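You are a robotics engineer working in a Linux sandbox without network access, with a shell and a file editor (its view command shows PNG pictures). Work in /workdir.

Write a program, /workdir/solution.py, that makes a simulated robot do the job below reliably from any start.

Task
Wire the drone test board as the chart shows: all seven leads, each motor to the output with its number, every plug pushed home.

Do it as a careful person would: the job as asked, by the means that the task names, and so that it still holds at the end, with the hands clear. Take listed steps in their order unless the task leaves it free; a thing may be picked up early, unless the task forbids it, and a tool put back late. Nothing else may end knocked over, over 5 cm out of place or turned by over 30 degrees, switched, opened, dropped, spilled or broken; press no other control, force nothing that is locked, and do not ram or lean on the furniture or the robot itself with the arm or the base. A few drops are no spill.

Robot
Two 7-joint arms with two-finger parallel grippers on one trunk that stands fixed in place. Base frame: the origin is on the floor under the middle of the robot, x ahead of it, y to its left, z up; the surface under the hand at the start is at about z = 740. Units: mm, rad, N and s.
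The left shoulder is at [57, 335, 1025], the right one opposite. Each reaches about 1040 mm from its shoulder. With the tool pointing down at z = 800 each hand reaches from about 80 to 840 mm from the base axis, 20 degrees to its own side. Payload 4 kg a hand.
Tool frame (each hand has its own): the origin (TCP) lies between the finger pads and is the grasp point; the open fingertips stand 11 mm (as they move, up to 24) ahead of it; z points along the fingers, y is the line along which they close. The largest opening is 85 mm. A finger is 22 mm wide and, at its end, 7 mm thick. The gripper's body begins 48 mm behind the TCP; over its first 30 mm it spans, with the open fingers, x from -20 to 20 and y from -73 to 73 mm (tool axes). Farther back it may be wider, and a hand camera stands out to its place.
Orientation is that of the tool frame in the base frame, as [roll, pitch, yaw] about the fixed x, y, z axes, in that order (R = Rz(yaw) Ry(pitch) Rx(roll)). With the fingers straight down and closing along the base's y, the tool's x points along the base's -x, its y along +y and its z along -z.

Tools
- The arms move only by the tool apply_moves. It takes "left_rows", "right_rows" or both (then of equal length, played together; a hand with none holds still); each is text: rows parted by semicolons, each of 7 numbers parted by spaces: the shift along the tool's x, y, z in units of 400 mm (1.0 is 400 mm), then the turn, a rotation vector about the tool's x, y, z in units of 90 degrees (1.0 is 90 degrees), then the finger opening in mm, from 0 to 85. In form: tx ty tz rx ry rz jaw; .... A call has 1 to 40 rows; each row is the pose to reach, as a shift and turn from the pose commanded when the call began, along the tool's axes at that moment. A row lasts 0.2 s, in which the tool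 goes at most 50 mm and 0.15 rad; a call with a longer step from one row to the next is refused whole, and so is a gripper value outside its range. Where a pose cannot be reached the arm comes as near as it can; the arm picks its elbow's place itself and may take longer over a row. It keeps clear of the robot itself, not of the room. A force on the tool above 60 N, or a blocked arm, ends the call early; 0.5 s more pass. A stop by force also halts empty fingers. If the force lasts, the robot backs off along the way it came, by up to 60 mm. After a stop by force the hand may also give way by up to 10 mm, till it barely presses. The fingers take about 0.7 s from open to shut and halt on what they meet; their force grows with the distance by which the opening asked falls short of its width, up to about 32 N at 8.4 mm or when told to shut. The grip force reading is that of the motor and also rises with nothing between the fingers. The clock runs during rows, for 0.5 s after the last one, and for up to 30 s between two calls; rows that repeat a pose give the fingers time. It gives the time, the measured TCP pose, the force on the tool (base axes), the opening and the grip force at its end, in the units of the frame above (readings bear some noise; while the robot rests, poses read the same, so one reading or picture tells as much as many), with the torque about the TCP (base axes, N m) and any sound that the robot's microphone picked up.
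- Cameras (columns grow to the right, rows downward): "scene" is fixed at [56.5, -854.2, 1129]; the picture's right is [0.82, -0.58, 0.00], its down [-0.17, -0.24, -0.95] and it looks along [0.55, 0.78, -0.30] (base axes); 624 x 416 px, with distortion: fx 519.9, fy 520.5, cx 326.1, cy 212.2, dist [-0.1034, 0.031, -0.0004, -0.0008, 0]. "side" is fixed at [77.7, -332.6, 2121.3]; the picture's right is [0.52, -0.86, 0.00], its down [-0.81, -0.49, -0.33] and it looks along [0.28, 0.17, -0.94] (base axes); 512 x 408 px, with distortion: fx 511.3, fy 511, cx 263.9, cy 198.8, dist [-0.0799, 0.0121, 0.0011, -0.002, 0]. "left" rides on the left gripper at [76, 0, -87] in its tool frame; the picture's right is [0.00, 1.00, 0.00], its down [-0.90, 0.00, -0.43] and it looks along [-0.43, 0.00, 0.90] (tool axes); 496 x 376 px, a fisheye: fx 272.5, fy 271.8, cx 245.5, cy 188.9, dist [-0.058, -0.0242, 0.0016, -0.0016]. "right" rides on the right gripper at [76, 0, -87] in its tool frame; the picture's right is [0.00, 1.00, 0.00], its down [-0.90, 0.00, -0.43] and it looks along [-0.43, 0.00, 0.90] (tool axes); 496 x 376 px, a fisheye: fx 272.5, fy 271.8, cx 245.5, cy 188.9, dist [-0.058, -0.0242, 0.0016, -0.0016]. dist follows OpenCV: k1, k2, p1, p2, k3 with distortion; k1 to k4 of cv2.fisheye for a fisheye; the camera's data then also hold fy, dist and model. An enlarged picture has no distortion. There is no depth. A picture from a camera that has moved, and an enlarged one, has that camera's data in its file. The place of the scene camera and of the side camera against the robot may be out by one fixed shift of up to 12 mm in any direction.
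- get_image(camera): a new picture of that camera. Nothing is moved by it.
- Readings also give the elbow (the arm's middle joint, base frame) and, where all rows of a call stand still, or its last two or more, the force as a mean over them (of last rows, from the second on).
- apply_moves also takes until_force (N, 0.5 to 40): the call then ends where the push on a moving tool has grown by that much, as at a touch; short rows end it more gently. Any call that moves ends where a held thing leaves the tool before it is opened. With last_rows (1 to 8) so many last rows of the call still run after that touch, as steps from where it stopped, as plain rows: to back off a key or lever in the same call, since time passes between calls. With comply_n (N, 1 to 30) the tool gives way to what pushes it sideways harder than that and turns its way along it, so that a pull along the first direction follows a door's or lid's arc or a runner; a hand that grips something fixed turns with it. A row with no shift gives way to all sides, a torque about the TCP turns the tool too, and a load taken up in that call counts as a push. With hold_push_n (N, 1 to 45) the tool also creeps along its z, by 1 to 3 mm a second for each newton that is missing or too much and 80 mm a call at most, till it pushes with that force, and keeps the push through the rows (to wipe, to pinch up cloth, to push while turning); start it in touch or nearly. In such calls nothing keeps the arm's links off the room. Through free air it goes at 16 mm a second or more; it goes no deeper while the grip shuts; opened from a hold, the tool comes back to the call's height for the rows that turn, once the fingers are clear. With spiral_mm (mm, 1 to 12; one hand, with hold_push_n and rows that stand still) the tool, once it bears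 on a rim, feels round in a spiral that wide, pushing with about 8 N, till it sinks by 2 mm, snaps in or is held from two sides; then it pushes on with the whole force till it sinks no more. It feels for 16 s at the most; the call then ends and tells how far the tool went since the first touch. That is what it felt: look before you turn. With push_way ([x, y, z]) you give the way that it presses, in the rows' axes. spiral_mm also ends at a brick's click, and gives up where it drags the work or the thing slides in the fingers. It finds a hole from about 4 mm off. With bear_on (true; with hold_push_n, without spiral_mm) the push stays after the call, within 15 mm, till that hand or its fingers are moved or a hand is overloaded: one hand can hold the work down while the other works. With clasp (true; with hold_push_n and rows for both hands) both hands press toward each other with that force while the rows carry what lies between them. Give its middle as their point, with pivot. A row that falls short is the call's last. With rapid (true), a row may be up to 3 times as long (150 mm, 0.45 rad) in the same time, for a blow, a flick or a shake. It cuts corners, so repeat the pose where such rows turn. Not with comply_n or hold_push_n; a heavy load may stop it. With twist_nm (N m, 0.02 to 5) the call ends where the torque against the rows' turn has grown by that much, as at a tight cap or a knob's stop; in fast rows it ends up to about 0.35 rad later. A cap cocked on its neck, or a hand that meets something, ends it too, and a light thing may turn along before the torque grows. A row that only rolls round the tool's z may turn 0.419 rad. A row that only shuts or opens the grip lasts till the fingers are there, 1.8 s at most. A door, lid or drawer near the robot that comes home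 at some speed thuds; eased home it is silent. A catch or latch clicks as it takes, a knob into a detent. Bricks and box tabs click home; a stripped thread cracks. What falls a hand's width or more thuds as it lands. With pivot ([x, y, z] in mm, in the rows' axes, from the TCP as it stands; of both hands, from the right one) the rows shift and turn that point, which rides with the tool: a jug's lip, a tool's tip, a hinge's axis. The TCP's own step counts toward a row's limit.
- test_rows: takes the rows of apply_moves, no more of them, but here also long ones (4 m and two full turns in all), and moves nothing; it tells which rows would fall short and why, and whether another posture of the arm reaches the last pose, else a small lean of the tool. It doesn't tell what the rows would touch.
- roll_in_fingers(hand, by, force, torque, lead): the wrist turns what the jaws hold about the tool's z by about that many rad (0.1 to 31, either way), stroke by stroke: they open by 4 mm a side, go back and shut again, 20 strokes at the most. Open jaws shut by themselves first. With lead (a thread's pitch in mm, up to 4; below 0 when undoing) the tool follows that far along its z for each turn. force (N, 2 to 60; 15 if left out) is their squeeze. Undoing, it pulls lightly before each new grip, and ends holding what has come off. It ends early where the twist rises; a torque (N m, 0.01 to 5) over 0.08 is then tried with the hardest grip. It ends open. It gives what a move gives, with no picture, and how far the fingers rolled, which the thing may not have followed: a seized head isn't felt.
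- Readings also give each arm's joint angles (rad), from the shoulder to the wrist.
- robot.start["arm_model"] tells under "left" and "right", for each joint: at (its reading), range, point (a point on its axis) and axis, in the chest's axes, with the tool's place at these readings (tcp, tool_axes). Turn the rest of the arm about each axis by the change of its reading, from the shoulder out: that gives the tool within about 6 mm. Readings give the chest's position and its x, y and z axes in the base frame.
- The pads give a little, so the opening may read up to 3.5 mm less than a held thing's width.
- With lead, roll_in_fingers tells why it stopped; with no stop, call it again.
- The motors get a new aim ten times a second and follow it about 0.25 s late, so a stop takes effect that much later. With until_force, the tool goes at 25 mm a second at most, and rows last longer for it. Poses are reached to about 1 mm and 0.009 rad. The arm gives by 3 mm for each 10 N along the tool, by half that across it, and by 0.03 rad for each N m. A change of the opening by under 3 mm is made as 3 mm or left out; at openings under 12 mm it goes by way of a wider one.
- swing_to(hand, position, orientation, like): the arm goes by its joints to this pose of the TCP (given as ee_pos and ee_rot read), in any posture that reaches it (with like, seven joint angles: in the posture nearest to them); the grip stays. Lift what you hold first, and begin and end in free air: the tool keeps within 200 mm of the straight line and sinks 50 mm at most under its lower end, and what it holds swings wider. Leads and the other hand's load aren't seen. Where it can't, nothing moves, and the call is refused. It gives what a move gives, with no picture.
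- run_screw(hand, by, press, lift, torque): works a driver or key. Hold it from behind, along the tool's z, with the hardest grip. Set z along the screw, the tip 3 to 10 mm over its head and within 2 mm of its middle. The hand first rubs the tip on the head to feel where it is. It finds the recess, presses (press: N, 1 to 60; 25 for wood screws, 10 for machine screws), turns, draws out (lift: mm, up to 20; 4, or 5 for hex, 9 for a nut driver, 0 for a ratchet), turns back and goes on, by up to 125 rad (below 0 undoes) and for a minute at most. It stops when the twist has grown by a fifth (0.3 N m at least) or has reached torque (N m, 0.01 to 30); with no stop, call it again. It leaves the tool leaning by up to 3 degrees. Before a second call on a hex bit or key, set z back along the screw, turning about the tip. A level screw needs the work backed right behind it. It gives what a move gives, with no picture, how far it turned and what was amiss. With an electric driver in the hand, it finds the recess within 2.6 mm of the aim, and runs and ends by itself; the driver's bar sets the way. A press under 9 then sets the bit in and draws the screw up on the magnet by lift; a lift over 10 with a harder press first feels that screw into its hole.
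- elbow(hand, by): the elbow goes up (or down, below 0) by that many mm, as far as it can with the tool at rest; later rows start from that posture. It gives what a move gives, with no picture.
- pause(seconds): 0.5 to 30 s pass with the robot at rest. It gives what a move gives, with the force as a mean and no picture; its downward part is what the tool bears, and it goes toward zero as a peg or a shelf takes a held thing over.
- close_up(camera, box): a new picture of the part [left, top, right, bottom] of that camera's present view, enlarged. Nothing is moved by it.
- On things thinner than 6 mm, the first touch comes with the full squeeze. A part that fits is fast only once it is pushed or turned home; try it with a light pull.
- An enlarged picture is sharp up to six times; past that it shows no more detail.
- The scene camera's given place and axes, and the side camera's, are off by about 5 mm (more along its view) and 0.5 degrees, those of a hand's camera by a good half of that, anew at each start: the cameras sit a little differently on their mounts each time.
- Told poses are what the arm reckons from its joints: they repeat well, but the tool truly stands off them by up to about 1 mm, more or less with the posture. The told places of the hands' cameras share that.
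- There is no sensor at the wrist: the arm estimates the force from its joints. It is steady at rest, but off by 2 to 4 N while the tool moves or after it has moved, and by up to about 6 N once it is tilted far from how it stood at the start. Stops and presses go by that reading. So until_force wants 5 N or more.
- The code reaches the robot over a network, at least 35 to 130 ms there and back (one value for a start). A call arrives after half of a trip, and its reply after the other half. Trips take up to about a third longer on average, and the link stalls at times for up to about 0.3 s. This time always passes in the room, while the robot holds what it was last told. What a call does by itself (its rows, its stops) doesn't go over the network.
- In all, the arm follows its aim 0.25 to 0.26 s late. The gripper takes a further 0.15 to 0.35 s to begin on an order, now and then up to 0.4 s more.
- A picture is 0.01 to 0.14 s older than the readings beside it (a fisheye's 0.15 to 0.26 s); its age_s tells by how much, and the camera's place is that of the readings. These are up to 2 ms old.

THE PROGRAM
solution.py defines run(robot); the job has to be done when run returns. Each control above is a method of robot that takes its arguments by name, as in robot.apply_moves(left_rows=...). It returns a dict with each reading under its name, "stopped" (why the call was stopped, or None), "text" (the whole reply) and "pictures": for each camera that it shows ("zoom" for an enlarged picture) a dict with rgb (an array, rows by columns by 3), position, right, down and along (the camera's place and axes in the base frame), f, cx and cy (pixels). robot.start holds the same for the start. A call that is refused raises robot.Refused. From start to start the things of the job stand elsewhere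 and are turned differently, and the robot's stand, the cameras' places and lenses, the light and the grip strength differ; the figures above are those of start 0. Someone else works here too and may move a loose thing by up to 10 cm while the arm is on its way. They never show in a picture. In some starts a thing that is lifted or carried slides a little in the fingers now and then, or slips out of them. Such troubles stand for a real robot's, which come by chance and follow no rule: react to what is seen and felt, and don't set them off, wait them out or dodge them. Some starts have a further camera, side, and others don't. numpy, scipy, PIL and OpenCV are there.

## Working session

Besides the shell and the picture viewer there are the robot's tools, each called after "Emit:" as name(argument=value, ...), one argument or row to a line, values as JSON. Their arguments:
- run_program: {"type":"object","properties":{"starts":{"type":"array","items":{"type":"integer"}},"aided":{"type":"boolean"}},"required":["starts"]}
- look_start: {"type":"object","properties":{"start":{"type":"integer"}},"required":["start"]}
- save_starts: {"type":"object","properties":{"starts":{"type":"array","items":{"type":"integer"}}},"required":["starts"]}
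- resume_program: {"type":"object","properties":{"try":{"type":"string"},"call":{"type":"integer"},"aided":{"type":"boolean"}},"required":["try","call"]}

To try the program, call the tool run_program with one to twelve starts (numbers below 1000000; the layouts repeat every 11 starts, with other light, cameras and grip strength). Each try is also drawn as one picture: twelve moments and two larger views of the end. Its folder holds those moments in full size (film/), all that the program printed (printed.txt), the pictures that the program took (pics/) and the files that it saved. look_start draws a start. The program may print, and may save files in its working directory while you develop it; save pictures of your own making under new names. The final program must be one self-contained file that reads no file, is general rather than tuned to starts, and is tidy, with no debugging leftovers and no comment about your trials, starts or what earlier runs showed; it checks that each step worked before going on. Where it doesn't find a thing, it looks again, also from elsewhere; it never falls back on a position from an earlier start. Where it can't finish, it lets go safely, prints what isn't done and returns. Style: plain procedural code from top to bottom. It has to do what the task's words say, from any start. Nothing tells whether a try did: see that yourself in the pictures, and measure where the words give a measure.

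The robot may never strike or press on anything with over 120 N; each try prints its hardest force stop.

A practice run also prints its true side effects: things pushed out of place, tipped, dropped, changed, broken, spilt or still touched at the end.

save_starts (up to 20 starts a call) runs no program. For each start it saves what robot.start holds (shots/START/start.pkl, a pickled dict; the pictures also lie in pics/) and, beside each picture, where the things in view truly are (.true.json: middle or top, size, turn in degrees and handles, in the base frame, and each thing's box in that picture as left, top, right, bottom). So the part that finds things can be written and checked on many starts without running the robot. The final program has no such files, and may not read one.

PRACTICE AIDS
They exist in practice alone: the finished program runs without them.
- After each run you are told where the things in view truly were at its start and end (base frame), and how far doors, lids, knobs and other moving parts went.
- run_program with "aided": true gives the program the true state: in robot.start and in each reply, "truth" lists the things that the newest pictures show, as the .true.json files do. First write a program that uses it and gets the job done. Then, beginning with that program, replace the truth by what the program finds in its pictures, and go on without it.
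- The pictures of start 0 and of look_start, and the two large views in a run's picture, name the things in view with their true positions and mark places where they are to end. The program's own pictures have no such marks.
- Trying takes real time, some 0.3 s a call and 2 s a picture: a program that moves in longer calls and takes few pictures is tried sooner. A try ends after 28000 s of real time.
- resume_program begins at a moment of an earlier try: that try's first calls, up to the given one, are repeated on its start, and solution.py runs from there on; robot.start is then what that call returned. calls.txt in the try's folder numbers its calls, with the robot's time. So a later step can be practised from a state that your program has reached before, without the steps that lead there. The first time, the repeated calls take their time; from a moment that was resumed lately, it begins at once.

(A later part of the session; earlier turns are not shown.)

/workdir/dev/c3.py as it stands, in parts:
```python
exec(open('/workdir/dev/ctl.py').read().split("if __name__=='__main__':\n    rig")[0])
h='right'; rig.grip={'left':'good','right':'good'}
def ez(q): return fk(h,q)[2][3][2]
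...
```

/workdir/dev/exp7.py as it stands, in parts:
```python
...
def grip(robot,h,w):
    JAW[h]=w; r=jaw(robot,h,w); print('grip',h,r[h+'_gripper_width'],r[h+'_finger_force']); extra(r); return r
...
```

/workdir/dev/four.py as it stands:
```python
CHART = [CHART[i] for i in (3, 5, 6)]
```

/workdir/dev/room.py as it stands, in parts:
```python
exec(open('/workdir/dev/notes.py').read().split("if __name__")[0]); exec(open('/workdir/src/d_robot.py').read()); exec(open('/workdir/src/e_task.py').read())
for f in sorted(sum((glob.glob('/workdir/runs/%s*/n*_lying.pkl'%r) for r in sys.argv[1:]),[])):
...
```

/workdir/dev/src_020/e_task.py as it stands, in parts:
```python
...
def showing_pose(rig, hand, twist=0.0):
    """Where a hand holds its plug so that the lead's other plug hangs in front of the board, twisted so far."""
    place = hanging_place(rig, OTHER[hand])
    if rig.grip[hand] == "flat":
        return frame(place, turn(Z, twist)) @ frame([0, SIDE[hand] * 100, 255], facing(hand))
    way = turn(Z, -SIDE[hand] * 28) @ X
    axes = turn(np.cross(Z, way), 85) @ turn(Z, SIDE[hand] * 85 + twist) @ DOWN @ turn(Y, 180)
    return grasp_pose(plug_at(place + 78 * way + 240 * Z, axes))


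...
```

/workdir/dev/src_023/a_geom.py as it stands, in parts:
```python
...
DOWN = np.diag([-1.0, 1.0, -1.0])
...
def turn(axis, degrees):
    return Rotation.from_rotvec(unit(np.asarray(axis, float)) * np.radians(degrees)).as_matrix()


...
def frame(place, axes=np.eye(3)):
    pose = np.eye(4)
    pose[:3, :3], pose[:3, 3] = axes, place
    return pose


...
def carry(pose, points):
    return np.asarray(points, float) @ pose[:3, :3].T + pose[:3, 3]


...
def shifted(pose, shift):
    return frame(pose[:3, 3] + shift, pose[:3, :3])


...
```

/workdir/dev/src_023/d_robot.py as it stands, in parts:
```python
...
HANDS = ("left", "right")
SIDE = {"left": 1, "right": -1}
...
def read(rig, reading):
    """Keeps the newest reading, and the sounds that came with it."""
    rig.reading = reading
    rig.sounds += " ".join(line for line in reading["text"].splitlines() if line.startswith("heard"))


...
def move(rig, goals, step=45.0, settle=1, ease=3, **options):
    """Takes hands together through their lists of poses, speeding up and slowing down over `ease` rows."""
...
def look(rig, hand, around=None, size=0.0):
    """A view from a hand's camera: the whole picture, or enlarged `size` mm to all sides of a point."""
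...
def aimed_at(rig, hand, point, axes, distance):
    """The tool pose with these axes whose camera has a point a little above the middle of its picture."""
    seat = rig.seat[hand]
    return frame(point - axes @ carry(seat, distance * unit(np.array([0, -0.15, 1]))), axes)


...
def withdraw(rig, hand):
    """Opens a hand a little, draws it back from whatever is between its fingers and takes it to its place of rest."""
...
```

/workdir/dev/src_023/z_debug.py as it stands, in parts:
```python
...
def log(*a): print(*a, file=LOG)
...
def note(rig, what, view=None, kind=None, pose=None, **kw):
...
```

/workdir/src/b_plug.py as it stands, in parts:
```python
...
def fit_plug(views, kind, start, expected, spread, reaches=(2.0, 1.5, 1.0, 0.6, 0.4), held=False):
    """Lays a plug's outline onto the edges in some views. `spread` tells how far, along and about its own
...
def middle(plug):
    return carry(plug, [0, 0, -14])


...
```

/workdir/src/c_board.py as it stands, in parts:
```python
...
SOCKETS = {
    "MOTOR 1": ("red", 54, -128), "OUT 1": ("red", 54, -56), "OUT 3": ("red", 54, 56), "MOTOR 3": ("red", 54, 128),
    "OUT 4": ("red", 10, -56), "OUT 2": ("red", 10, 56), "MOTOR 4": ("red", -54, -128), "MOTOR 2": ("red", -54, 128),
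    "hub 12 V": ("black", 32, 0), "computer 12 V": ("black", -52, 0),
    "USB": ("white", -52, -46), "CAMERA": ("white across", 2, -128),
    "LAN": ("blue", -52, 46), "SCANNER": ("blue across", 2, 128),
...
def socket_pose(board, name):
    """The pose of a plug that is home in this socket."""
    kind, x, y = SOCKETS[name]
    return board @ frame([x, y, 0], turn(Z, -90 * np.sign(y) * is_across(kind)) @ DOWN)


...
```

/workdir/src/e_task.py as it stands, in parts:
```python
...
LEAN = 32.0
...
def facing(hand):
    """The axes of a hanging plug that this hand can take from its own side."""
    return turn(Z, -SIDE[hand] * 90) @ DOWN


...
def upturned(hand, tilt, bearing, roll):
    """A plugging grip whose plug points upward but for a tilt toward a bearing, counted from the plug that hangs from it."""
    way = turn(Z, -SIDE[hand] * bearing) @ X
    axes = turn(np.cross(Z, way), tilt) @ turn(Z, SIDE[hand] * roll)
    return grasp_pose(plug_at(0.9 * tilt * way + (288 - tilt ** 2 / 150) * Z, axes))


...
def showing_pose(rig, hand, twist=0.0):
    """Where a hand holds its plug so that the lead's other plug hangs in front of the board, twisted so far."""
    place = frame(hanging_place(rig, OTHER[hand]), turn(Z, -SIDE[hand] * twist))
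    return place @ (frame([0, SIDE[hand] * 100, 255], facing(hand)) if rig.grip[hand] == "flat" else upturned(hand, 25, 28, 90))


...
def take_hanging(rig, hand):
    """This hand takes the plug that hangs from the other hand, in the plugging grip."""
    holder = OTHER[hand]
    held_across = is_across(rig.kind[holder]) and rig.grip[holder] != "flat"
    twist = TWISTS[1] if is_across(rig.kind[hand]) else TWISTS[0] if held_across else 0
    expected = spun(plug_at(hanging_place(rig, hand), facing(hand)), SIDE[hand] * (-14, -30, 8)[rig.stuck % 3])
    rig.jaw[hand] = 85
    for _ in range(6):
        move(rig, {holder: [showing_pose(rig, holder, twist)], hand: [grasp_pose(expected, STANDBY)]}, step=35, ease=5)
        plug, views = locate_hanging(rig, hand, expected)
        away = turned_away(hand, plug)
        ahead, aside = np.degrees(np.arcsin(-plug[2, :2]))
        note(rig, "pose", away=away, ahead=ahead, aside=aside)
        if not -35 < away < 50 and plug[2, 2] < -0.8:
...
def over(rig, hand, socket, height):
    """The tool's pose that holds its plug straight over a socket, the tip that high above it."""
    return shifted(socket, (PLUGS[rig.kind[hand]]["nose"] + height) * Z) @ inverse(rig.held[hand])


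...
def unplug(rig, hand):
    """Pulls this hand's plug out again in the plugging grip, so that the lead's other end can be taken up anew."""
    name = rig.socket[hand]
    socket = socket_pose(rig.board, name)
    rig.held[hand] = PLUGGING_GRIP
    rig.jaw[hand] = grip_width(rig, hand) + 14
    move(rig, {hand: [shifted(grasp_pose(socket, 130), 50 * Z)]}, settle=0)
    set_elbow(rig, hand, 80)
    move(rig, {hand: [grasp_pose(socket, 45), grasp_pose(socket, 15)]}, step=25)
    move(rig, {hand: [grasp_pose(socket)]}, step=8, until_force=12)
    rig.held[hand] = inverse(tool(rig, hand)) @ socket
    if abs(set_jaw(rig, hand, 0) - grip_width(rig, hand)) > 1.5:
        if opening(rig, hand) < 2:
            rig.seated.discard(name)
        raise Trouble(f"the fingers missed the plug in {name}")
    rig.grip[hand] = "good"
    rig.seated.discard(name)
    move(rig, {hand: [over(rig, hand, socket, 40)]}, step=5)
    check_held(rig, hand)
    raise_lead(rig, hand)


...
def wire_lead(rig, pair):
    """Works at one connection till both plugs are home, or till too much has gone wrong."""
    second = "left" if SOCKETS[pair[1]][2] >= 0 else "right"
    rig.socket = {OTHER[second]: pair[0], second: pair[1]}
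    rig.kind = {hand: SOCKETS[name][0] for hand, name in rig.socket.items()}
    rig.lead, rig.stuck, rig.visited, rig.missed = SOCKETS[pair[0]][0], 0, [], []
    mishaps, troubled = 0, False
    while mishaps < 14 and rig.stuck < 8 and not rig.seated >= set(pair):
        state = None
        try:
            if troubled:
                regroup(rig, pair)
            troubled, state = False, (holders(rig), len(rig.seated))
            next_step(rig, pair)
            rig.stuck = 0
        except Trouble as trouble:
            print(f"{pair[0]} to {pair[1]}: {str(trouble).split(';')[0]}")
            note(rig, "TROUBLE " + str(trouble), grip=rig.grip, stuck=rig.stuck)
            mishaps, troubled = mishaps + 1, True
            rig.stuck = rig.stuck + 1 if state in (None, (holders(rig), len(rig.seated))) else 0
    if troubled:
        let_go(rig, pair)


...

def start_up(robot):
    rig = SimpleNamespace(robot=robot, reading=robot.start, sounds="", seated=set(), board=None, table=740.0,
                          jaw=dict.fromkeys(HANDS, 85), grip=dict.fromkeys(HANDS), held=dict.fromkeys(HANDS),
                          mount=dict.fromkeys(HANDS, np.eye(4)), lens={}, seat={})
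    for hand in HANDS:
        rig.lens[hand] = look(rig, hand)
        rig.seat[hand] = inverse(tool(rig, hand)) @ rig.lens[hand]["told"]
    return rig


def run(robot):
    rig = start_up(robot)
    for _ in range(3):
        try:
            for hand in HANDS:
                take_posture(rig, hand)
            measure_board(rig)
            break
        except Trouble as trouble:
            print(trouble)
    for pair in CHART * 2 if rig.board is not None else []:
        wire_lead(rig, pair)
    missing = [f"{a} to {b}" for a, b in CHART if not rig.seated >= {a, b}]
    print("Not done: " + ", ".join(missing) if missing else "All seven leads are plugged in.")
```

View /workdir/v/a.png

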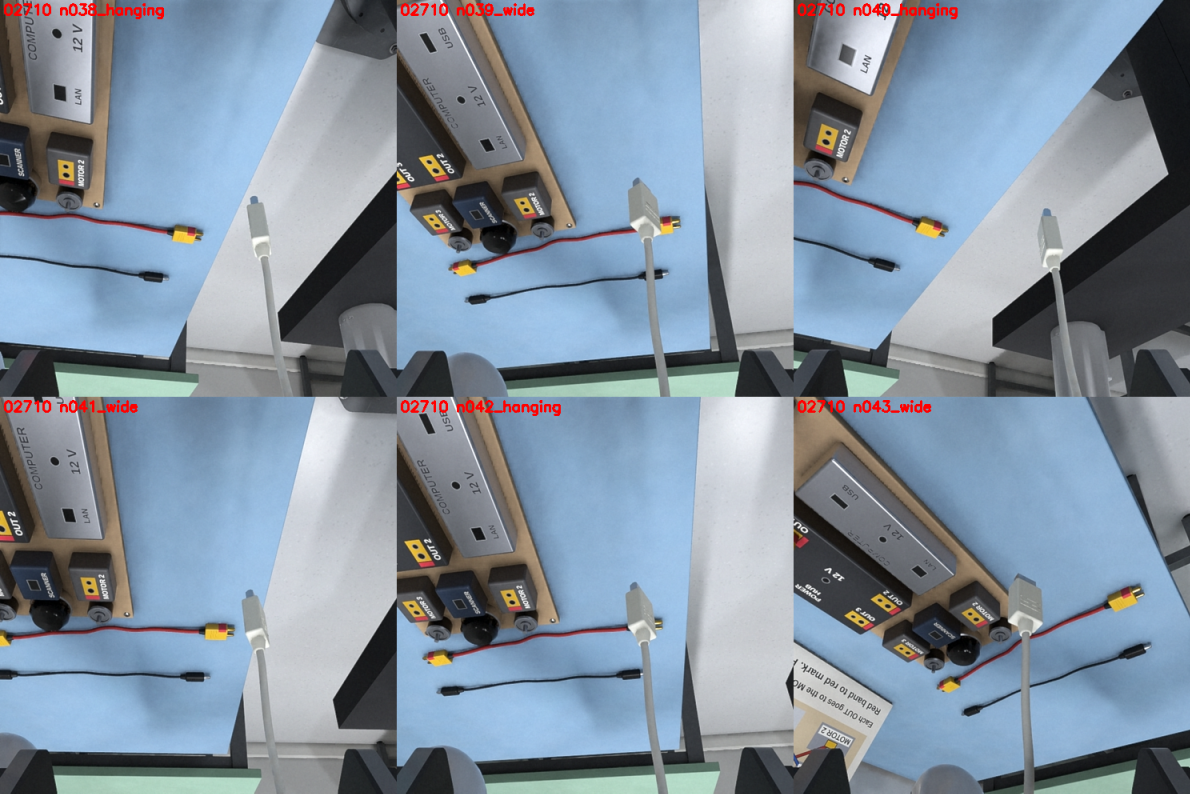

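```bash
cd /workdir; cat runs/023_start*/log.txt runs/027*/log.txt runs/022*/log.txt | grep " second " | python3 -c "
import sys,re,numpy as np
P=np.array([[float(v) for v in re.search(r'at \[([^]]*)\]',l).group(1).split()] for l in sys.stdin]); P[:,1]=abs(P[:,1])
for Q in (P[P[:,2]>880],P[P[:,2]<880]): print(len(Q),Q.mean(0).round(),Q.std(0).round(),Q.min(0).round(),Q.max(0).round())"; cat runs/02*/log.txt | grep -o "heard.*" | sed -E 's/[0-9.]+//g' | sort | uniq -c | sort -rn | head -20
```

```text
63 [439.  35. 916.] [14.  9.  4.] [416.  22. 910.] [482.  65. 933.]
53 [446.  19. 825.] [6. 8. 7.] [441.   1. 803.] [469.  28. 833.]
    178 heard: snap
     14 heard: thud
     10 heard: pop
      3 heard: thud, thud
      1 heard: pop, thud
```

```bash
cd /workdir; python3 - <<'E'
def sub(f,a,b,n=1):
    s=open(f).read(); assert s.count(a)==n,(f,a,s.count(a)); open(f,'w').write(s.replace(a,b))
T='src/e_task.py'
sub(T,'(-14, -30, 8)[rig.stuck % 3]','(-14, 8, -30)[rig.stuck % 3]')
sub(T,'''    return place @ (frame([0, SIDE[hand] * 100, 255], facing(hand)) if rig.grip[hand] == "flat" else upturned(hand, 25, 28, 90))
''','''    if rig.grip[hand] == "flat":
        return place @ frame([0, SIDE[hand] * 100, 255], facing(hand))
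    return shifted(place @ upturned(hand, 25, 28, 90), 12 * X)
''')
sub(T,'''    move(rig, {hand: [over(rig, hand, socket, 40)]}, step=5)
    check_held''','''    rig.pops += 1
    move(rig, {hand: [over(rig, hand, socket, 40)]}, step=5)
    rig.pops = rig.sounds.count("pop")
    check_held''')
sub(T,'''def start_up(robot):
    rig = SimpleNamespace(robot=robot, reading=robot.start, sounds="", seated=set(), board=None, table=740.0,''','''def loosest_plug(rig):
    """Looks at the plugs that were home from several sides; gives the socket in which a plug shows least."""
    shares = dict.fromkeys(rig.seated, 0.0)
    for hand in HANDS:
        for axes in (DOWN @ turn(Y, -LEAN), facing(hand) @ turn(Y, -15), DOWN):
            with suppress(Trouble):
                move(rig, {hand: [aimed_at(rig, hand, carry(rig.board, [0, SIDE[hand] * 60, 20]), axes, 330)]}, settle=3)
                for name in (name for name in shares if SIDE[hand] * SOCKETS[name][2] >= 0):
                    socket = socket_pose(rig.board, name)
                    view = look(rig, hand, middle(socket), 40)
                    plug, share = fit_plug([view], SOCKETS[name][0], socket, socket, [0.7, 0.7, 0.5, 1, 1, 1], (1.5, 1, 0.8))
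                    note(rig, "inspect", view, SOCKETS[name][0], plug, name=name, share=share)
                    shares[name] += share
        withdraw(rig, hand)
    return min(shares, key=shares.get)


def start_up(robot):
    rig = SimpleNamespace(robot=robot, reading=robot.start, sounds="", pops=0, seated=set(), board=None, table=740.0,''')
E
cat > dev/r6.py <<'E'

def run(robot):
    rig = start_up(robot)
    rig.board = frame([604.1, -49., 775.7]); rig.table = 739.7
    rig.mount = MOUNT
    rig.seated = set(SOCKETS)
    print(loosest_plug(rig))
E
grep -h " board " runs/023_start10/log.txt runs/023_start5/log.txt; tail -n 3 runs/023_start10/log.txt | cut -c1-150;  tail -n 3 runs/023_start5/log.txt | cut -c1-150; sed -i 's/rig.kind=.white.;//' dev/c5.py; python3 dev/c3.py 2>&1 | tail -22 | cut -c1-120
```

```text
t=53.6 c=20 board board=[605.  -50.7 776.6   0.    0.   -0.1] left=[-1.8 -0.5  2.1 -0.2 -0.1 -0.1] right=[ 1.7  0.2 -0.5  0.3 -0.2  0.1]
t=55.0 c=20 board board=[605.3 -50.1 776.3   0.    0.    0.1] left=[-0.4  0.1 -3.2  0.2 -0.   0.1] right=[ 1.   0.9 -1.3 -0.3  0.   0.2]
  c557 t=967.5 apply  l [503.8 310.2 965.3] q=[ 1.6 -2.1 -1.7 -1. ] sw=80 F=[0.9, 0.6, 0.6] w=28.9
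t=967.5 c=557 seated SCANNER 
real 1319 s
  c560 t=983.8 apply  l [504.6 310.1 965. ] q=[ 1.6 -2.  -1.7 -1. ] sw=82 F=[1.1, -1.7, -0.3] w=28.9
t=983.8 c=560 seated SCANNER 
real 1320 s
[[-3.1 -2.2 -3.1  0.  -3.1 -2.  -3.1]
 [ 3.1  2.2  3.1  2.5  3.1  2.   3.1]]
up (0, 0, 0)                 q6 1.14..1.36 q4max 2.42 q5 -1.7..1.2 q7 -0.0..0.3 ez>=1047  sw: 95 82 74 78
Traceback (most recent call last):
  File "/workdir/dev/c3.py", line 23, in <module>
    rep('   down',q,[shifted(top,-20*Z),ps,*side_by_side(rig,h)])
                                            ~~~~~~~~~~~~^^^^^^^
  File "<string>", line 388, in side_by_side
TypeError: string indices must be integers, not 'str'
```

```bash
cd /workdir; grep -n "kind" dev/k2.py dev/ctl.py dev/c3.py | cut -c1-200; sed -i "s/^h='right'; rig.grip=/rig.kind={'left':'red','right':'red'}; h='right'; rig.grip=/" dev/c3.py;  python3 dev/c3.py 2>&1 | tail -n +3 | cut -c1-100 | awk 'NR<3 || NR>14'
cat > dev/fault3.py <<'E'

# ======== fault injection (practice only): one slip per lead in a named phase
import inspect, random
PLAN = {}
def planner(rig):
    if "rng" not in PLAN: PLAN["rng"] = random.Random(int(rig.lens["left"]["rgb"].sum()) + SEED)
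    return PLAN["rng"]
def fault(kw):
    st = inspect.stack(0); names = [f.function for f in st]
    if "move" not in names or "wire_lead" not in names or any(n in names for n in ("press", "push_in", "regroup", "straighten", "unplug")): return None
    loc = st[names.index("wire_lead")].frame.f_locals; rig, pair = loc["rig"], loc["pair"]
    rng = planner(rig)
    if pair not in PLAN: PLAN[pair] = list(rng.choice(PHASES)); log("PLAN", pair, PLAN[pair])
    hands = [h for h in HANDS if rig.grip[h] and h + "_rows" in kw and max(abs(float(v)) for v in kw[h + "_rows"].split(";")[-1].split()[:3]) > 0.05]
    if not hands or names[names.index("move") + 1] != PLAN[pair][0]: return None
    PLAN[pair][1] -= 1
    if PLAN[pair][1] != -1: return None
    h = rng.choice(hands); n = len(kw[h + "_rows"].split(";"))
    log("FAULT in", names[names.index("move") + 1], rig.kind, rig.grip)
    return h, rng.randrange(max(n - 3, 1))
FAULT = [fault]; SEED = 0
PHASES = [("plug_second", 0)] * 3 + [("pick_up", 0), ("bring_round", 0), ("take_hanging", 0), ("take_hanging", 1), ("let_hang", 0), ("turn_down", 0), ("turn_down", 1)]
real_examine = examine_lying
def examine_lying(rig, place):
    plug = real_examine(rig, place)
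    if plug and "far" not in PLAN and rig.lead == "red":
        if plug.doubt == 1: PLAN["far"] = True; plug.doubt = 0; log("FAULT far end")
        else: plug.doubt = 3
    return plug
real_measure = measure_board
def measure_board(rig):
    real_measure(rig)
    rng = planner(rig)
    CHART[:] = [CHART[i] for i in rng.choice([(2, 3, 5), (2, 4, 6)])]
    if rng.random() < 0.5: PLAN["far"] = False
E
python3 - <<'E'
def sub(f,a,b,n=1):
    s=open(f).read(); assert s.count(a)==n,(f,a,s.count(a)); open(f,'w').write(s.replace(a,b))
T='/workdir/src/e_task.py'
sub(T,'''    for pair in CHART * 2 if rig.board is not None else []:
        wire_lead(rig, pair)
    missing = [f"{a} to {b}" for a, b in CHART if not rig.seated >= {a, b}]
''','''    failures = dict.fromkeys(CHART, 0)
    for _ in range(2 * len(CHART) if rig.board is not None else 0):
        pair = min(unfinished(rig), key=failures.get, default=None)
        if pair is None or failures[pair] > 1:
            break
        wire_lead(rig, pair)
        failures[pair] += pair in unfinished(rig)
        while rig.seated and rig.sounds.count("pop") > rig.pops:
            rig.pops += 1
            rig.seated.discard(loosest_plug(rig))
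    missing = [f"{a} to {b}" for a, b in unfinished(rig)]
''')
sub(T,'''def start_up(robot):''','''def unfinished(rig):
    return [pair for pair in CHART if not rig.seated >= set(pair)]


def start_up(robot):''')
sub(T,'''rig.stuck < 8 and not rig.seated >= set(pair):''','''rig.stuck < 8 and pair in unfinished(rig):''')
E
./build.sh dev/fault3.py
```

```text
dev/k2.py:5:rig=SimpleNamespace(table=740.,held={'left':'flat','right':'flat'},kind='red',board=frame([605,-50,776]))
up (0, 0, 0)                 q6 1.14..1.36 q4max 2.42 q5 -1.7..1.2 q7 -0.0..0.3 ez>=1047  sw: 95 82 
   down                      q6 1.07..1.36 q4max 2.42 q5 -2.0..1.2 q7 -1.7..0.3 ez>=1030  sw: 78 78 
up                           q6 1.14..1.36 q4max 2.42 q5 -1.7..1.2 q7 -0.0..0.3 ez>=1047  sw: 95 82 
twist -45                    q6 1.15..1.98 q4max 2.28 q5 0.9..1.2 q7 0.2..1.2 ez>=1009  sw: 78 85
   back down                 q6 1.06..1.98 q4max 2.42 q5 -2.0..1.2 q7 -1.7..1.2 ez>=1009  sw: 85 78 
twist -25                    q6 1.15..1.61 q4max 2.28 q5 0.9..1.2 q7 0.2..0.8 ez>=1024  sw: 78 82
   back down                 q6 1.06..1.61 q4max 2.42 q5 -2.0..1.2 q7 -1.7..0.8 ez>=1024  sw: 82 78 
twist 25                     q6 1.01..1.15 q4max 2.14 q5 1.2..1.7 q7 -0.7..0.2 ez>=1047  sw: 78 75
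   back down                 q6 1.00..1.36 q4max 2.42 q5 -2.0..1.7 q7 -1.7..0.4 ez>=1016  sw: 75 81 
twist 45                     q6 1.00..1.26 q4max 2.14 q5 1.2..2.0 q7 -1.2..0.2 ez>=1047  sw: 78 70
   back down                 q6 0.96..1.44 q4max 2.42 q5 -1.9..2.0 q7 -1.8..0.4 ez>=997  sw: 70 85 8
twist 70                     q6 1.00..1.62 q4max 2.14 q5 1.2..2.2 q7 -1.7..0.2 ez>=1047  sw: 78 70
   back down                 q6 0.89..1.62 q4max 2.42 q5 -1.9..2.2 q7 -1.8..0.5 ez>=971  sw: 70 90 8
in_front 80                  q6 0.73..1.47 q4max 2.42 q5 -2.4..1.1 q7 -0.2..0.4 ez>=1150  sw: 80 56 
in_front 90                  q6 0.99..1.42 q4max 2.42 q5 -2.2..1.2 q7 0.0..0.3 ez>=1097  sw: 90 66 6
in_front 95                  q6 1.09..1.47 q4max 2.42 q5 -2.2..1.2 q7 0.1..0.3 ez>=1068  sw: 95 71 7
in_front 105                 q6 1.02..1.59 q4max 2.42 q5 -2.1..1.2 q7 0.1..0.4 ez>=1004  sw: 105 80 
top->front                   q6 1.13..1.45 q4max 2.42 q5 -2.2..1.2 q7 0.1..0.3 ez>=1047  sw: 78 75 9
sbs0 up 80                   q6 0.76..1.42 q4max 2.42 q5 -2.2..1.1 q7 -0.1..0.3 ez>=1125  sw: 80 62 
sbs0 up 95                   q6 1.09..1.36 q4max 2.42 q5 -2.0..1.2 q7 0.1..0.3 ez>=1048  sw: 95 82 7
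sbs0 up 105                  q6 0.98..1.40 q4max 2.42 q5 -1.9..1.2 q7 0.1..0.4 ez>=990  sw: 105 93 8
```

Emit:
run_program(
  starts=[0,1,2,3,5,6,7,9],
  aided=true,
)

```text
start 0: the program ran to its end; ended at 622 s after 340 calls; force stops 0; side effects: none; picture: runs/028_start0/film.png
truly, at the start (base frame, mm): red power lead middle [605.0, 208.0, 745.0]; yellow power plug middle [461.0, 210.0, 745.0], turned -92.0 degrees; yellow power plug middle [749.0, 210.0, 746.0], turned -89.0 degrees; red power lead middle [558.0, -275.0, 743.0]; yellow power plug middle [414.0, -281.0, 745.0], turned -88.0 degrees; yellow power plug middle [702.0, -269.0, 745.0], turned -88.0 degrees; red power lead middle [666.0, 209.0, 743.0]; yellow power plug middle [533.0, 262.0, 745.0], turned -111.0 degrees; yellow power plug middle [799.0, 154.0, 745.0], turned -112.0 degrees; red power lead middle [583.0, -324.0, 743.0]; yellow power plug middle [439.0, -327.0, 745.0], turned -89.0 degrees; yellow power plug middle [727.0, -322.0, 745.0], turned -89.0 degrees; black barrel lead middle [611.0, 283.0, 743.0]; black barrel plug middle [467.0, 290.0, 745.0], turned -92.0 degrees; black barrel plug middle [755.0, 277.0, 745.0], turned -92.0 degrees; blue network lead middle [625.0, -417.0, 744.0]
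truly, at the end (base frame, mm): red power lead middle [486.0, 92.0, 744.0]; yellow power plug middle [441.0, 227.0, 746.0], turned -155.0 degrees; yellow power plug middle [497.0, -50.0, 746.0], turned 176.0 degrees; red power lead middle [588.0, -137.0, 865.0]; yellow power plug middle [551.0, -178.0, 789.0], turned 90.0 degrees; yellow power plug middle [615.0, -106.0, 789.0], turned 90.0 degrees; red power lead middle [666.0, 209.0, 743.0]; yellow power plug middle [533.0, 262.0, 745.0], turned -111.0 degrees; yellow power plug middle [799.0, 154.0, 745.0], turned -112.0 degrees; red power lead middle [583.0, -324.0, 743.0]; yellow power plug middle [439.0, -327.0, 745.0], turned -89.0 degrees; yellow power plug middle [727.0, -322.0, 745.0], turned -89.0 degrees; black barrel lead middle [602.0, -53.0, 866.0]; black barrel plug middle [553.0, -50.0, 789.0], turned 90.0 degrees; black barrel plug middle [637.0, -50.0, 789.0], turned 91.0 degrees; blue network lead middle [625.0, -417.0, 744.0]
hub 12 V to computer 12 V: injected: the held thing left the tool
OUT 4 to MOTOR 4: the hanging plug faces the wrong way
OUT 4 to MOTOR 4: injected: the held thing left the tool
All seven leads are plugged in.

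start 1: the program ran to its end; ended at 1805 s after 1009 calls; force stops 0; side effects: none; picture: runs/028_start1/film.png
truly, at the start (base frame, mm): red power lead middle [600.0, 168.0, 743.0]; yellow power plug middle [457.0, 182.0, 745.0], turned -96.0 degrees; yellow power plug middle [744.0, 153.0, 745.0], turned -96.0 degrees; red power lead middle [692.0, -321.0, 746.0]; yellow power plug middle [549.0, -302.0, 746.0], turned -98.0 degrees; yellow power plug middle [835.0, -332.0, 745.0], turned -92.0 degrees; red power lead middle [602.0, 245.0, 743.0]; yellow power plug middle [458.0, 253.0, 745.0], turned -93.0 degrees; yellow power plug middle [746.0, 238.0, 745.0], turned -93.0 degrees; red power lead middle [658.0, -321.0, 743.0]; yellow power plug middle [521.0, -364.0, 745.0], turned -78.0 degrees; yellow power plug middle [791.0, -265.0, 745.0], turned -67.0 degrees; black barrel lead middle [679.0, 307.0, 743.0]; black barrel plug middle [535.0, 317.0, 745.0], turned -94.0 degrees; black barrel plug middle [822.0, 298.0, 745.0], turned -94.0 degrees; blue network lead middle [587.0, -395.0, 744.0]
truly, at the end (base frame, mm): red power lead middle [600.0, 168.0, 743.0]; yellow power plug middle [457.0, 182.0, 745.0], turned -96.0 degrees; yellow power plug middle [744.0, 153.0, 745.0], turned -96.0 degrees; red power lead middle [685.0, -340.0, 743.0]; yellow power plug middle [544.0, -314.0, 745.0], turned -104.0 degrees; yellow power plug middle [828.0, -343.0, 745.0], turned -85.0 degrees; red power lead middle [602.0, 245.0, 743.0]; yellow power plug middle [458.0, 253.0, 745.0], turned -93.0 degrees; yellow power plug middle [746.0, 238.0, 745.0], turned -93.0 degrees; red power lead middle [609.0, -154.0, 834.0];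 yellow power plug middle [551.0, -178.0, 789.0], turned 90.0 degrees; yellow power plug middle [615.0, -106.0, 789.0], turned 90.0 degrees; black barrel lead middle [604.0, -52.0, 866.0]; black barrel plug middle [553.0, -50.0, 789.0], turned 90.0 degrees; black barrel plug middle [637.0, -50.0, 789.0], turned 90.0 degrees; blue network lead middle [587.0, -395.0, 744.0]
hub 12 V to computer 12 V: injected: the held thing left the tool
hub 12 V to computer 12 V: the fingers missed the lying plug
hub 12 V to computer 12 V: the fingers missed the lying plug
hub 12 V to computer 12 V: the fingers missed the lying plug
hub 12 V to computer 12 V: the fingers missed the lying plug
OUT 4 to MOTOR 4: injected: the held thing left the tool
USB to CAMERA: injected: the held thing left the tool
USB to CAMERA: the hanging plug does not come to hang straight
USB to CAMERA: the hanging plug's pose is not to be made out
USB to CAMERA: the hanging plug does not come to hang straight
All seven leads are plugged in.

start 2: the program ran to its end; ended at 901 s after 473 calls; force stops 0; side effects: none; picture: runs/028_start2/film.png
truly, at the start (base frame, mm): red power lead middle [577.0, 186.0, 743.0]; yellow power plug middle [434.0, 168.0, 745.0], turned -83.0 degrees; yellow power plug middle [720.0, 204.0, 745.0], turned -83.0 degrees; red power lead middle [665.0, -270.0, 743.0]; yellow power plug middle [521.0, -272.0, 745.0], turned -89.0 degrees; yellow power plug middle [809.0, -269.0, 745.0], turned -89.0 degrees; red power lead middle [682.0, 261.0, 743.0]; yellow power plug middle [538.0, 253.0, 745.0], turned -87.0 degrees; yellow power plug middle [826.0, 268.0, 745.0], turned -87.0 degrees; red power lead middle [697.0, -349.0, 743.0]; yellow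 power plug middle [554.0, -368.0, 745.0], turned -83.0 degrees; yellow power plug middle [840.0, -331.0, 745.0], turned -83.0 degrees; black barrel lead middle [573.0, 342.0, 743.0]; black barrel plug middle [439.0, 392.0, 745.0], turned -108.0 degrees; black barrel plug middle [708.0, 293.0, 745.0], turned -107.0 degrees; blue network lead middle [594.0, -316.0, 744.0]
truly, at the end (base frame, mm): red power lead middle [577.0, 186.0, 743.0]; yellow power plug middle [434.0, 168.0, 745.0], turned -83.0 degrees; yellow power plug middle [720.0, 204.0, 745.0], turned -83.0 degrees; red power lead middle [588.0, -135.0, 864.0]; yellow power plug middle [551.0, -178.0, 789.0], turned 90.0 degrees; yellow power plug middle [615.0, -106.0, 789.0], turned 90.0 degrees; red power lead middle [586.0, 347.0, 744.0]; yellow power plug middle [446.0, 381.0, 747.0], turned 74.0 degrees; yellow power plug middle [727.0, 320.0, 746.0], turned 80.0 degrees; red power lead middle [697.0, -349.0, 743.0]; yellow power plug middle [554.0, -368.0, 745.0], turned -83.0 degrees; yellow power plug middle [840.0, -331.0, 745.0], turned -83.0 degrees; black barrel lead middle [606.0, -59.0, 848.0]; black barrel plug middle [637.0, -50.0, 789.0], turned -89.0 degrees; black barrel plug middle [553.0, -50.0, 789.0], turned -90.0 degrees; blue network lead middle [593.0, -313.0, 744.0]
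hub 12 V to computer 12 V: the hanging plug's pose is not to be made out
hub 12 V to computer 12 V: injected: the held thing left the tool
hub 12 V to computer 12 V: the hanging plug's pose is not to be made out
hub 12 V to computer 12 V: the hanging plug's pose is not to be made out
hub 12 V to computer 12 V: the hanging plug's pose is not to be made out
OUT 4 to MOTOR 4: injected: the held thing left the tool
USB to CAMERA: injected: the held thing left the tool
USB to CAMERA: a plug has slid in the fingers
All seven leads are plugged in.

start 3: the program ran to its end; ended at 710 s after 398 calls; force stops 0; side effects: none; picture: runs/028_start3/film.png
truly, at the start (base frame, mm): red power lead middle [655.0, 216.0, 743.0]; yellow power plug middle [516.0, 180.0, 745.0], turned -75.0 degrees; yellow power plug middle [795.0, 253.0, 745.0], turned -75.0 degrees; red power lead middle [578.0, -279.0, 743.0]; yellow power plug middle [435.0, -296.0, 745.0], turned -83.0 degrees; yellow power plug middle [721.0, -262.0, 745.0], turned -83.0 degrees; red power lead middle [666.0, 286.0, 744.0]; yellow power plug middle [526.0, 252.0, 746.0], turned -74.0 degrees; yellow power plug middle [807.0, 315.0, 745.0], turned -78.0 degrees; red power lead middle [548.0, -342.0, 743.0]; yellow power plug middle [404.0, -356.0, 745.0], turned -84.0 degrees; yellow power plug middle [691.0, -329.0, 745.0], turned -84.0 degrees; black barrel lead middle [569.0, 219.0, 743.0]; black barrel plug middle [425.0, 220.0, 745.0], turned -91.0 degrees; black barrel plug middle [712.0, 214.0, 746.0], turned -95.0 degrees; blue network lead middle [680.0, -397.0, 744.0]
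truly, at the end (base frame, mm): red power lead middle [655.0, 217.0, 743.0]; yellow power plug middle [516.0, 180.0, 745.0], turned -75.0 degrees; yellow power plug middle [795.0, 253.0, 745.0], turned -75.0 degrees; red power lead middle [587.0, 45.0, 856.0]; yellow power plug middle [615.0, 6.0, 792.0], turned 90.0 degrees; yellow power plug middle [551.0, 78.0, 789.0], turned 90.0 degrees; red power lead middle [666.0, 286.0, 744.0]; yellow power plug middle [526.0, 252.0, 746.0], turned -74.0 degrees; yellow power plug middle [807.0, 315.0, 745.0], turned -78.0 degrees; red power lead middle [548.0, -345.0, 743.0]; yellow power plug middle [404.0, -356.0, 745.0], turned -85.0 degrees; yellow power plug middle [691.0, -329.0, 745.0], turned -82.0 degrees; black barrel lead middle [605.0, -22.0, 808.0]; black barrel plug middle [553.0, -50.0, 789.0], turned 90.0 degrees; black barrel plug middle [636.0, -50.0, 789.0], turned 90.0 degrees; blue network lead middle [599.0, 36.0, 840.0]
hub 12 V to computer 12 V: injected: the held thing left the tool
OUT 2 to MOTOR 2: injected: the held thing left the tool
LAN to SCANNER: injected: the held thing left the tool
All seven leads are plugged in.

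start 5: the program ran to its end; ended at 741 s after 411 calls; force stops 0; side effects: none; picture: runs/028_start5/film.png
truly, at the start (base frame, mm): red power lead middle [575.0, 180.0, 743.0]; yellow power plug middle [431.0, 174.0, 745.0], turned -88.0 degrees; yellow power plug middle [718.0, 186.0, 745.0], turned -88.0 degrees; red power lead middle [630.0, -283.0, 743.0]; yellow power plug middle [488.0, -307.0, 745.0], turned -80.0 degrees; yellow power plug middle [772.0, -258.0, 745.0], turned -80.0 degrees; red power lead middle [647.0, 275.0, 743.0]; yellow power plug middle [503.0, 270.0, 745.0], turned -88.0 degrees; yellow power plug middle [791.0, 281.0, 745.0], turned -88.0 degrees; red power lead middle [678.0, -371.0, 743.0]; yellow power plug middle [534.0, -376.0, 745.0], turned -88.0 degrees; yellow power plug middle [822.0, -366.0, 745.0], turned -88.0 degrees; black barrel lead middle [552.0, 289.0, 743.0]; black barrel plug middle [408.0, 280.0, 745.0], turned -86.0 degrees; black barrel plug middle [695.0, 299.0, 745.0], turned -86.0 degrees; blue network lead middle [690.0, -422.0, 744.0]
truly, at the end (base frame, mm): red power lead middle [605.0, 54.0, 813.0]; yellow power plug middle [551.0, 78.0, 789.0], turned 90.0 degrees; yellow power plug middle [615.0, 6.0, 792.0], turned 90.0 degrees; red power lead middle [630.0, -283.0, 743.0]; yellow power plug middle [488.0, -307.0, 745.0], turned -80.0 degrees; yellow power plug middle [772.0, -258.0, 745.0], turned -80.0 degrees; red power lead middle [647.0, 275.0, 743.0]; yellow power plug middle [503.0, 270.0, 745.0], turned -88.0 degrees; yellow power plug middle [791.0, 281.0, 745.0], turned -88.0 degrees; red power lead middle [678.0, -371.0, 743.0]; yellow power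 plug middle [534.0, -376.0, 745.0], turned -88.0 degrees; yellow power plug middle [822.0, -366.0, 745.0], turned -88.0 degrees; black barrel lead middle [612.0, -24.0, 806.0]; black barrel plug middle [553.0, -50.0, 789.0], turned 90.0 degrees; black barrel plug middle [637.0, -50.0, 789.0], turned 91.0 degrees; blue network lead middle [582.0, 34.0, 865.0]
hub 12 V to computer 12 V: injected: the held thing left the tool
OUT 2 to MOTOR 2: the hanging plug faces the wrong way
OUT 2 to MOTOR 2: injected: the held thing left the tool
LAN to SCANNER: injected: the held thing left the tool
All seven leads are plugged in.

start 6: the program ran to its end; ended at 3074 s after 1605 calls; force stops 0; side effects: none; picture: runs/028_start6/film.png
truly, at the start (base frame, mm): red power lead middle [645.0, 238.0, 743.0]; yellow power plug middle [505.0, 204.0, 745.0], turned -73.0 degrees; yellow power plug middle [788.0, 257.0, 745.0], turned -86.0 degrees; red power lead middle [557.0, -303.0, 743.0]; yellow power plug middle [413.0, -304.0, 745.0], turned -90.0 degrees; yellow power plug middle [701.0, -302.0, 745.0], turned -90.0 degrees; red power lead middle [576.0, 240.0, 746.0]; yellow power plug middle [433.0, 253.0, 745.0], turned -90.0 degrees; yellow power plug middle [715.0, 205.0, 746.0], turned -109.0 degrees; red power lead middle [675.0, -354.0, 743.0]; yellow power plug middle [531.0, -340.0, 745.0], turned -95.0 degrees; yellow power plug middle [818.0, -367.0, 745.0], turned -95.0 degrees; black barrel lead middle [657.0, 305.0, 743.0]; black barrel plug middle [517.0, 273.0, 745.0], turned -77.0 degrees; black barrel plug middle [797.0, 338.0, 745.0], turned -77.0 degrees; blue network lead middle [680.0, -420.0, 744.0]
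truly, at the end (base frame, mm): red power lead middle [426.0, 293.0, 744.0]; yellow power plug middle [484.0, 424.0, 746.0], turned 158.0 degrees; yellow power plug middle [371.0, 159.0, 745.0], turned 161.0 degrees; red power lead middle [565.0, 42.0, 826.0]; yellow power plug middle [615.0, 6.0, 792.0], turned 90.0 degrees; yellow power plug middle [551.0, 78.0, 789.0], turned 90.0 degrees; red power lead middle [579.0, 262.0, 743.0]; yellow power plug middle [435.0, 254.0, 745.0], turned -88.0 degrees; yellow power plug middle [723.0, 272.0, 745.0], turned -86.0 degrees; red power lead middle [675.0, -354.0, 743.0]; yellow power plug middle [531.0, -340.0, 745.0], turned -95.0 degrees; yellow power plug middle [818.0, -367.0, 745.0], turned -95.0 degrees; black barrel lead middle [606.0, -21.0, 807.0]; black barrel plug middle [553.0, -50.0, 789.0], turned 90.0 degrees; black barrel plug middle [637.0, -50.0, 789.0], turned 90.0 degrees; blue network lead middle [597.0, 39.0, 835.0]
hub 12 V to computer 12 V: injected: the held thing left the tool
OUT 2 to MOTOR 2: injected: the held thing left the tool
LAN to SCANNER: injected: the held thing left the tool
LAN to SCANNER: the hanging plug does not come to hang straight
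LAN to SCANNER: the hanging plug does not come to hang straight
LAN to SCANNER: the hanging plug does not come to hang straight
LAN to SCANNER: the hanging plug does not come to hang straight
LAN to SCANNER: the hanging plug does not come to hang straight
LAN to SCANNER: the hanging plug does not come to hang straight
LAN to SCANNER: the hanging plug does not come to hang straight
LAN to SCANNER: the hanging plug does not come to hang straight
LAN to SCANNER: the hanging plug does not come to hang straight
All seven leads are plugged in.

start 7: the program ran to its end; ended at 1729 s after 910 calls; force stops 0; side effects: ib power four a on the floor; ib power four b on the floor; picture: runs/028_start7/film.png
truly, at the start (base frame, mm): red power lead middle [632.0, 176.0, 743.0]; yellow power plug middle [488.0, 174.0, 745.0], turned -84.0 degrees; yellow power plug middle [775.0, 163.0, 745.0], turned -98.0 degrees; red power lead middle [659.0, -321.0, 743.0]; yellow power plug middle [521.0, -281.0, 745.0], turned -103.0 degrees; yellow power plug middle [798.0, -360.0, 745.0], turned -102.0 degrees; red power lead middle [597.0, 213.0, 743.0]; yellow power plug middle [453.0, 215.0, 745.0], turned -91.0 degrees; yellow power plug middle [741.0, 210.0, 745.0], turned -91.0 degrees; red power lead middle [646.0, -339.0, 746.0]; yellow power plug middle [510.0, -383.0, 745.0], turned -78.0 degrees; yellow power plug middle [770.0, -268.0, 746.0], turned -53.0 degrees; black barrel lead middle [667.0, 318.0, 743.0]; black barrel plug middle [526.0, 287.0, 745.0], turned -75.0 degrees; black barrel plug middle [807.0, 347.0, 745.0], turned -78.0 degrees; blue network lead middle [629.0, -439.0, 744.0]
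truly, at the end (base frame, mm): red power lead middle [632.0, 176.0, 743.0]; yellow power plug middle [488.0, 174.0, 745.0], turned -84.0 degrees; yellow power plug middle [775.0, 163.0, 745.0], turned -98.0 degrees; red power lead middle [661.0, -316.0, 743.0]; yellow power plug middle [521.0, -280.0, 745.0], turned -100.0 degrees; yellow power plug middle [797.0, -360.0, 745.0], turned -107.0 degrees; red power lead middle [597.0, -147.0, 861.0]; yellow power plug middle [615.0, -106.0, 789.0], turned 90.0 degrees; yellow power plug middle [551.0, -178.0, 789.0], turned 90.0 degrees; red power lead middle [218.0, -399.0, 4.0]; yellow power plug middle [359.0, -400.0, 5.0], turned 79.0 degrees; yellow power plug middle [87.0, -448.0, 6.0], turned 124.0 degrees; black barrel lead middle [605.0, -52.0, 866.0]; black barrel plug middle [553.0, -50.0, 789.0], turned 90.0 degrees; black barrel plug middle [637.0, -50.0, 789.0], turned 90.0 degrees; blue network lead middle [629.0, -439.0, 744.0]
hub 12 V to computer 12 V: injected: the held thing left the tool
OUT 4 to MOTOR 4: the right hand ended 2 mm and 90 degrees short of its goal
OUT 4 to MOTOR 4: the right hand ended 3 mm and 90 degrees short of its goal
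OUT 4 to MOTOR 4: the right hand ended 2 mm and 91 degrees short of its goal
OUT 4 to MOTOR 4: the right hand ended 1 mm and 90 degrees short of its goal
OUT 4 to MOTOR 4: the right hand ended 0 mm and 91 degrees short of its goal
OUT 4 to MOTOR 4: the right hand ended 1 mm and 91 degrees short of its goal
OUT 4 to MOTOR 4: the right hand ended 1 mm and 91 degrees short of its goal
OUT 4 to MOTOR 4: the right hand ended 1 mm and 91 degrees short of its goal
OUT 4 to MOTOR 4: the right hand ended 2 mm and 91 degrees short of its goal
while letting go: the right hand ended 1 mm and 91 degrees short of its goal
while letting go: the right hand ended 3 mm and 90 degrees short of its goal
USB to CAMERA: injected: the held thing left the tool
USB to CAMERA: the hanging plug does not come to hang straight
USB to CAMERA: the hanging plug does not come to hang straight
USB to CAMERA: the hanging plug does not come to hang straight
USB to CAMERA: the hanging plug's pose is not to be made out
OUT 4 to MOTOR 4: injected: the held thing left the tool
All seven leads are plugged in.

start 9: the program ran to its end; ended at 3078 s after 1599 calls; force stops 0; side effects: none; picture: runs/028_start9/film.png
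truly, at the start (base frame, mm): red power lead middle [564.0, 193.0, 743.0]; yellow power plug middle [420.0, 203.0, 745.0], turned -94.0 degrees; yellow power plug middle [708.0, 184.0, 745.0], turned -94.0 degrees; red power lead middle [644.0, -325.0, 743.0]; yellow power plug middle [500.0, -309.0, 745.0], turned -96.0 degrees; yellow power plug middle [787.0, -342.0, 745.0], turned -96.0 degrees; red power lead middle [634.0, 213.0, 743.0]; yellow power plug middle [490.0, 218.0, 745.0], turned -92.0 degrees; yellow power plug middle [777.0, 208.0, 745.0], turned -92.0 degrees; red power lead middle [581.0, -350.0, 743.0]; yellow power plug middle [437.0, -348.0, 745.0], turned -91.0 degrees; yellow power plug middle [725.0, -352.0, 745.0], turned -91.0 degrees; black barrel lead middle [697.0, 292.0, 743.0]; black barrel plug middle [553.0, 293.0, 745.0], turned -90.0 degrees; black barrel plug middle [840.0, 291.0, 745.0], turned -90.0 degrees; blue network lead middle [647.0, -425.0, 744.0]
truly, at the end (base frame, mm): red power lead middle [564.0, 191.0, 743.0]; yellow power plug middle [420.0, 203.0, 745.0], turned -94.0 degrees; yellow power plug middle [708.0, 183.0, 745.0], turned -90.0 degrees; red power lead middle [644.0, -328.0, 743.0]; yellow power plug middle [501.0, -310.0, 745.0], turned -98.0 degrees; yellow power plug middle [787.0, -341.0, 745.0], turned -94.0 degrees; red power lead middle [634.0, 213.0, 743.0]; yellow power plug middle [490.0, 218.0, 745.0], turned -92.0 degrees; yellow power plug middle [778.0, 208.0, 745.0], turned -92.0 degrees; red power lead middle [568.0, 47.0, 815.0]; yellow power plug middle [615.0, 6.0, 792.0], turned 90.0 degrees; yellow power plug middle [551.0, 78.0, 789.0], turned 90.0 degrees; black barrel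 lead middle [607.0, -22.0, 807.0]; black barrel plug middle [553.0, -50.0, 789.0], turned 90.0 degrees; black barrel plug middle [637.0, -50.0, 789.0], turned 90.0 degrees; blue network lead middle [574.0, 33.0, 861.0]
hub 12 V to computer 12 V: injected: the held thing left the tool
OUT 2 to MOTOR 2: injected: the held thing left the tool
OUT 2 to MOTOR 2: the right hand ended 9 mm and 1 degrees short of its goal
LAN to SCANNER: injected: the held thing left the tool
LAN to SCANNER: the hanging plug does not come to hang straight
LAN to SCANNER: the hanging plug does not come to hang straight
LAN to SCANNER: the hanging plug does not come to hang straight
LAN to SCANNER: the hanging plug does not come to hang straight
LAN to SCANNER: the hanging plug does not come to hang straight
LAN to SCANNER: the hanging plug does not come to hang straight
LAN to SCANNER: the hanging plug does not come to hang straight
LAN to SCANNER: the hanging plug does not come to hang straight
LAN to SCANNER: the hanging plug does not come to hang straight
All seven leads are plugged in.
```

```bash
cd /workdir; ls runs/028_start3/pics | tail -3; ls runs/028_start3 | grep -v pkl; grep -n -E "heard|seated|FAULT|PLAN|TROUBLE" runs/028_start3/log.txt | cut -c1-150
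```

```text
423_zoom.png
435_zoom.json
435_zoom.png
calls.txt
film
film.png
log.txt
pics
printed.txt
solution.py
19:PLAN ('hub 12 V', 'computer 12 V') ['plug_second', 0]
85:     >> heard: snap
92:t=165.0 c=82 seated hub 12 V 
93:FAULT in plug_second {'right': 'black', 'left': 'black'} {'left': 'good', 'right': None}
98:t=168.6 c=85 TROUBLE injected: the held thing left the tool grip={'left': 'good', 'right': None} stuck=0
111:     >> heard: pop
147:     >> heard: snap
154:t=256.4 c=133 seated hub 12 V 
169:     >> heard: snap
176:t=275.5 c=146 seated computer 12 V 
177:PLAN ('OUT 2', 'MOTOR 2') ['bring_round', 0]
215:FAULT far end
221:FAULT in bring_round {'right': 'red', 'left': 'red'} {'left': None, 'right': 'flat'}
224:     >> heard: thud
227:t=335.9 c=184 TROUBLE injected: the held thing left the tool grip={'left': None, 'right': 'flat'} stuck=0
309:     >> heard: snap
316:t=470.1 c=258 seated OUT 2 
331:     >> heard: snap
338:t=489.2 c=271 seated MOTOR 2 
339:PLAN ('LAN', 'SCANNER') ['plug_second', 0]
404:     >> heard: snap
411:t=594.8 c=334 seated LAN 
412:FAULT in plug_second {'right': 'blue', 'left': 'blue across'} {'left': 'good', 'right': None}
417:t=598.2 c=337 TROUBLE injected: the held thing left the tool grip={'left': 'good', 'right': None} stuck=0
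430:     >> heard: pop
468:     >> heard: snap
475:t=692.9 c=386 seated LAN 
489:     >> heard: snap
496:t=710.4 c=398 seated SCANNER 
```

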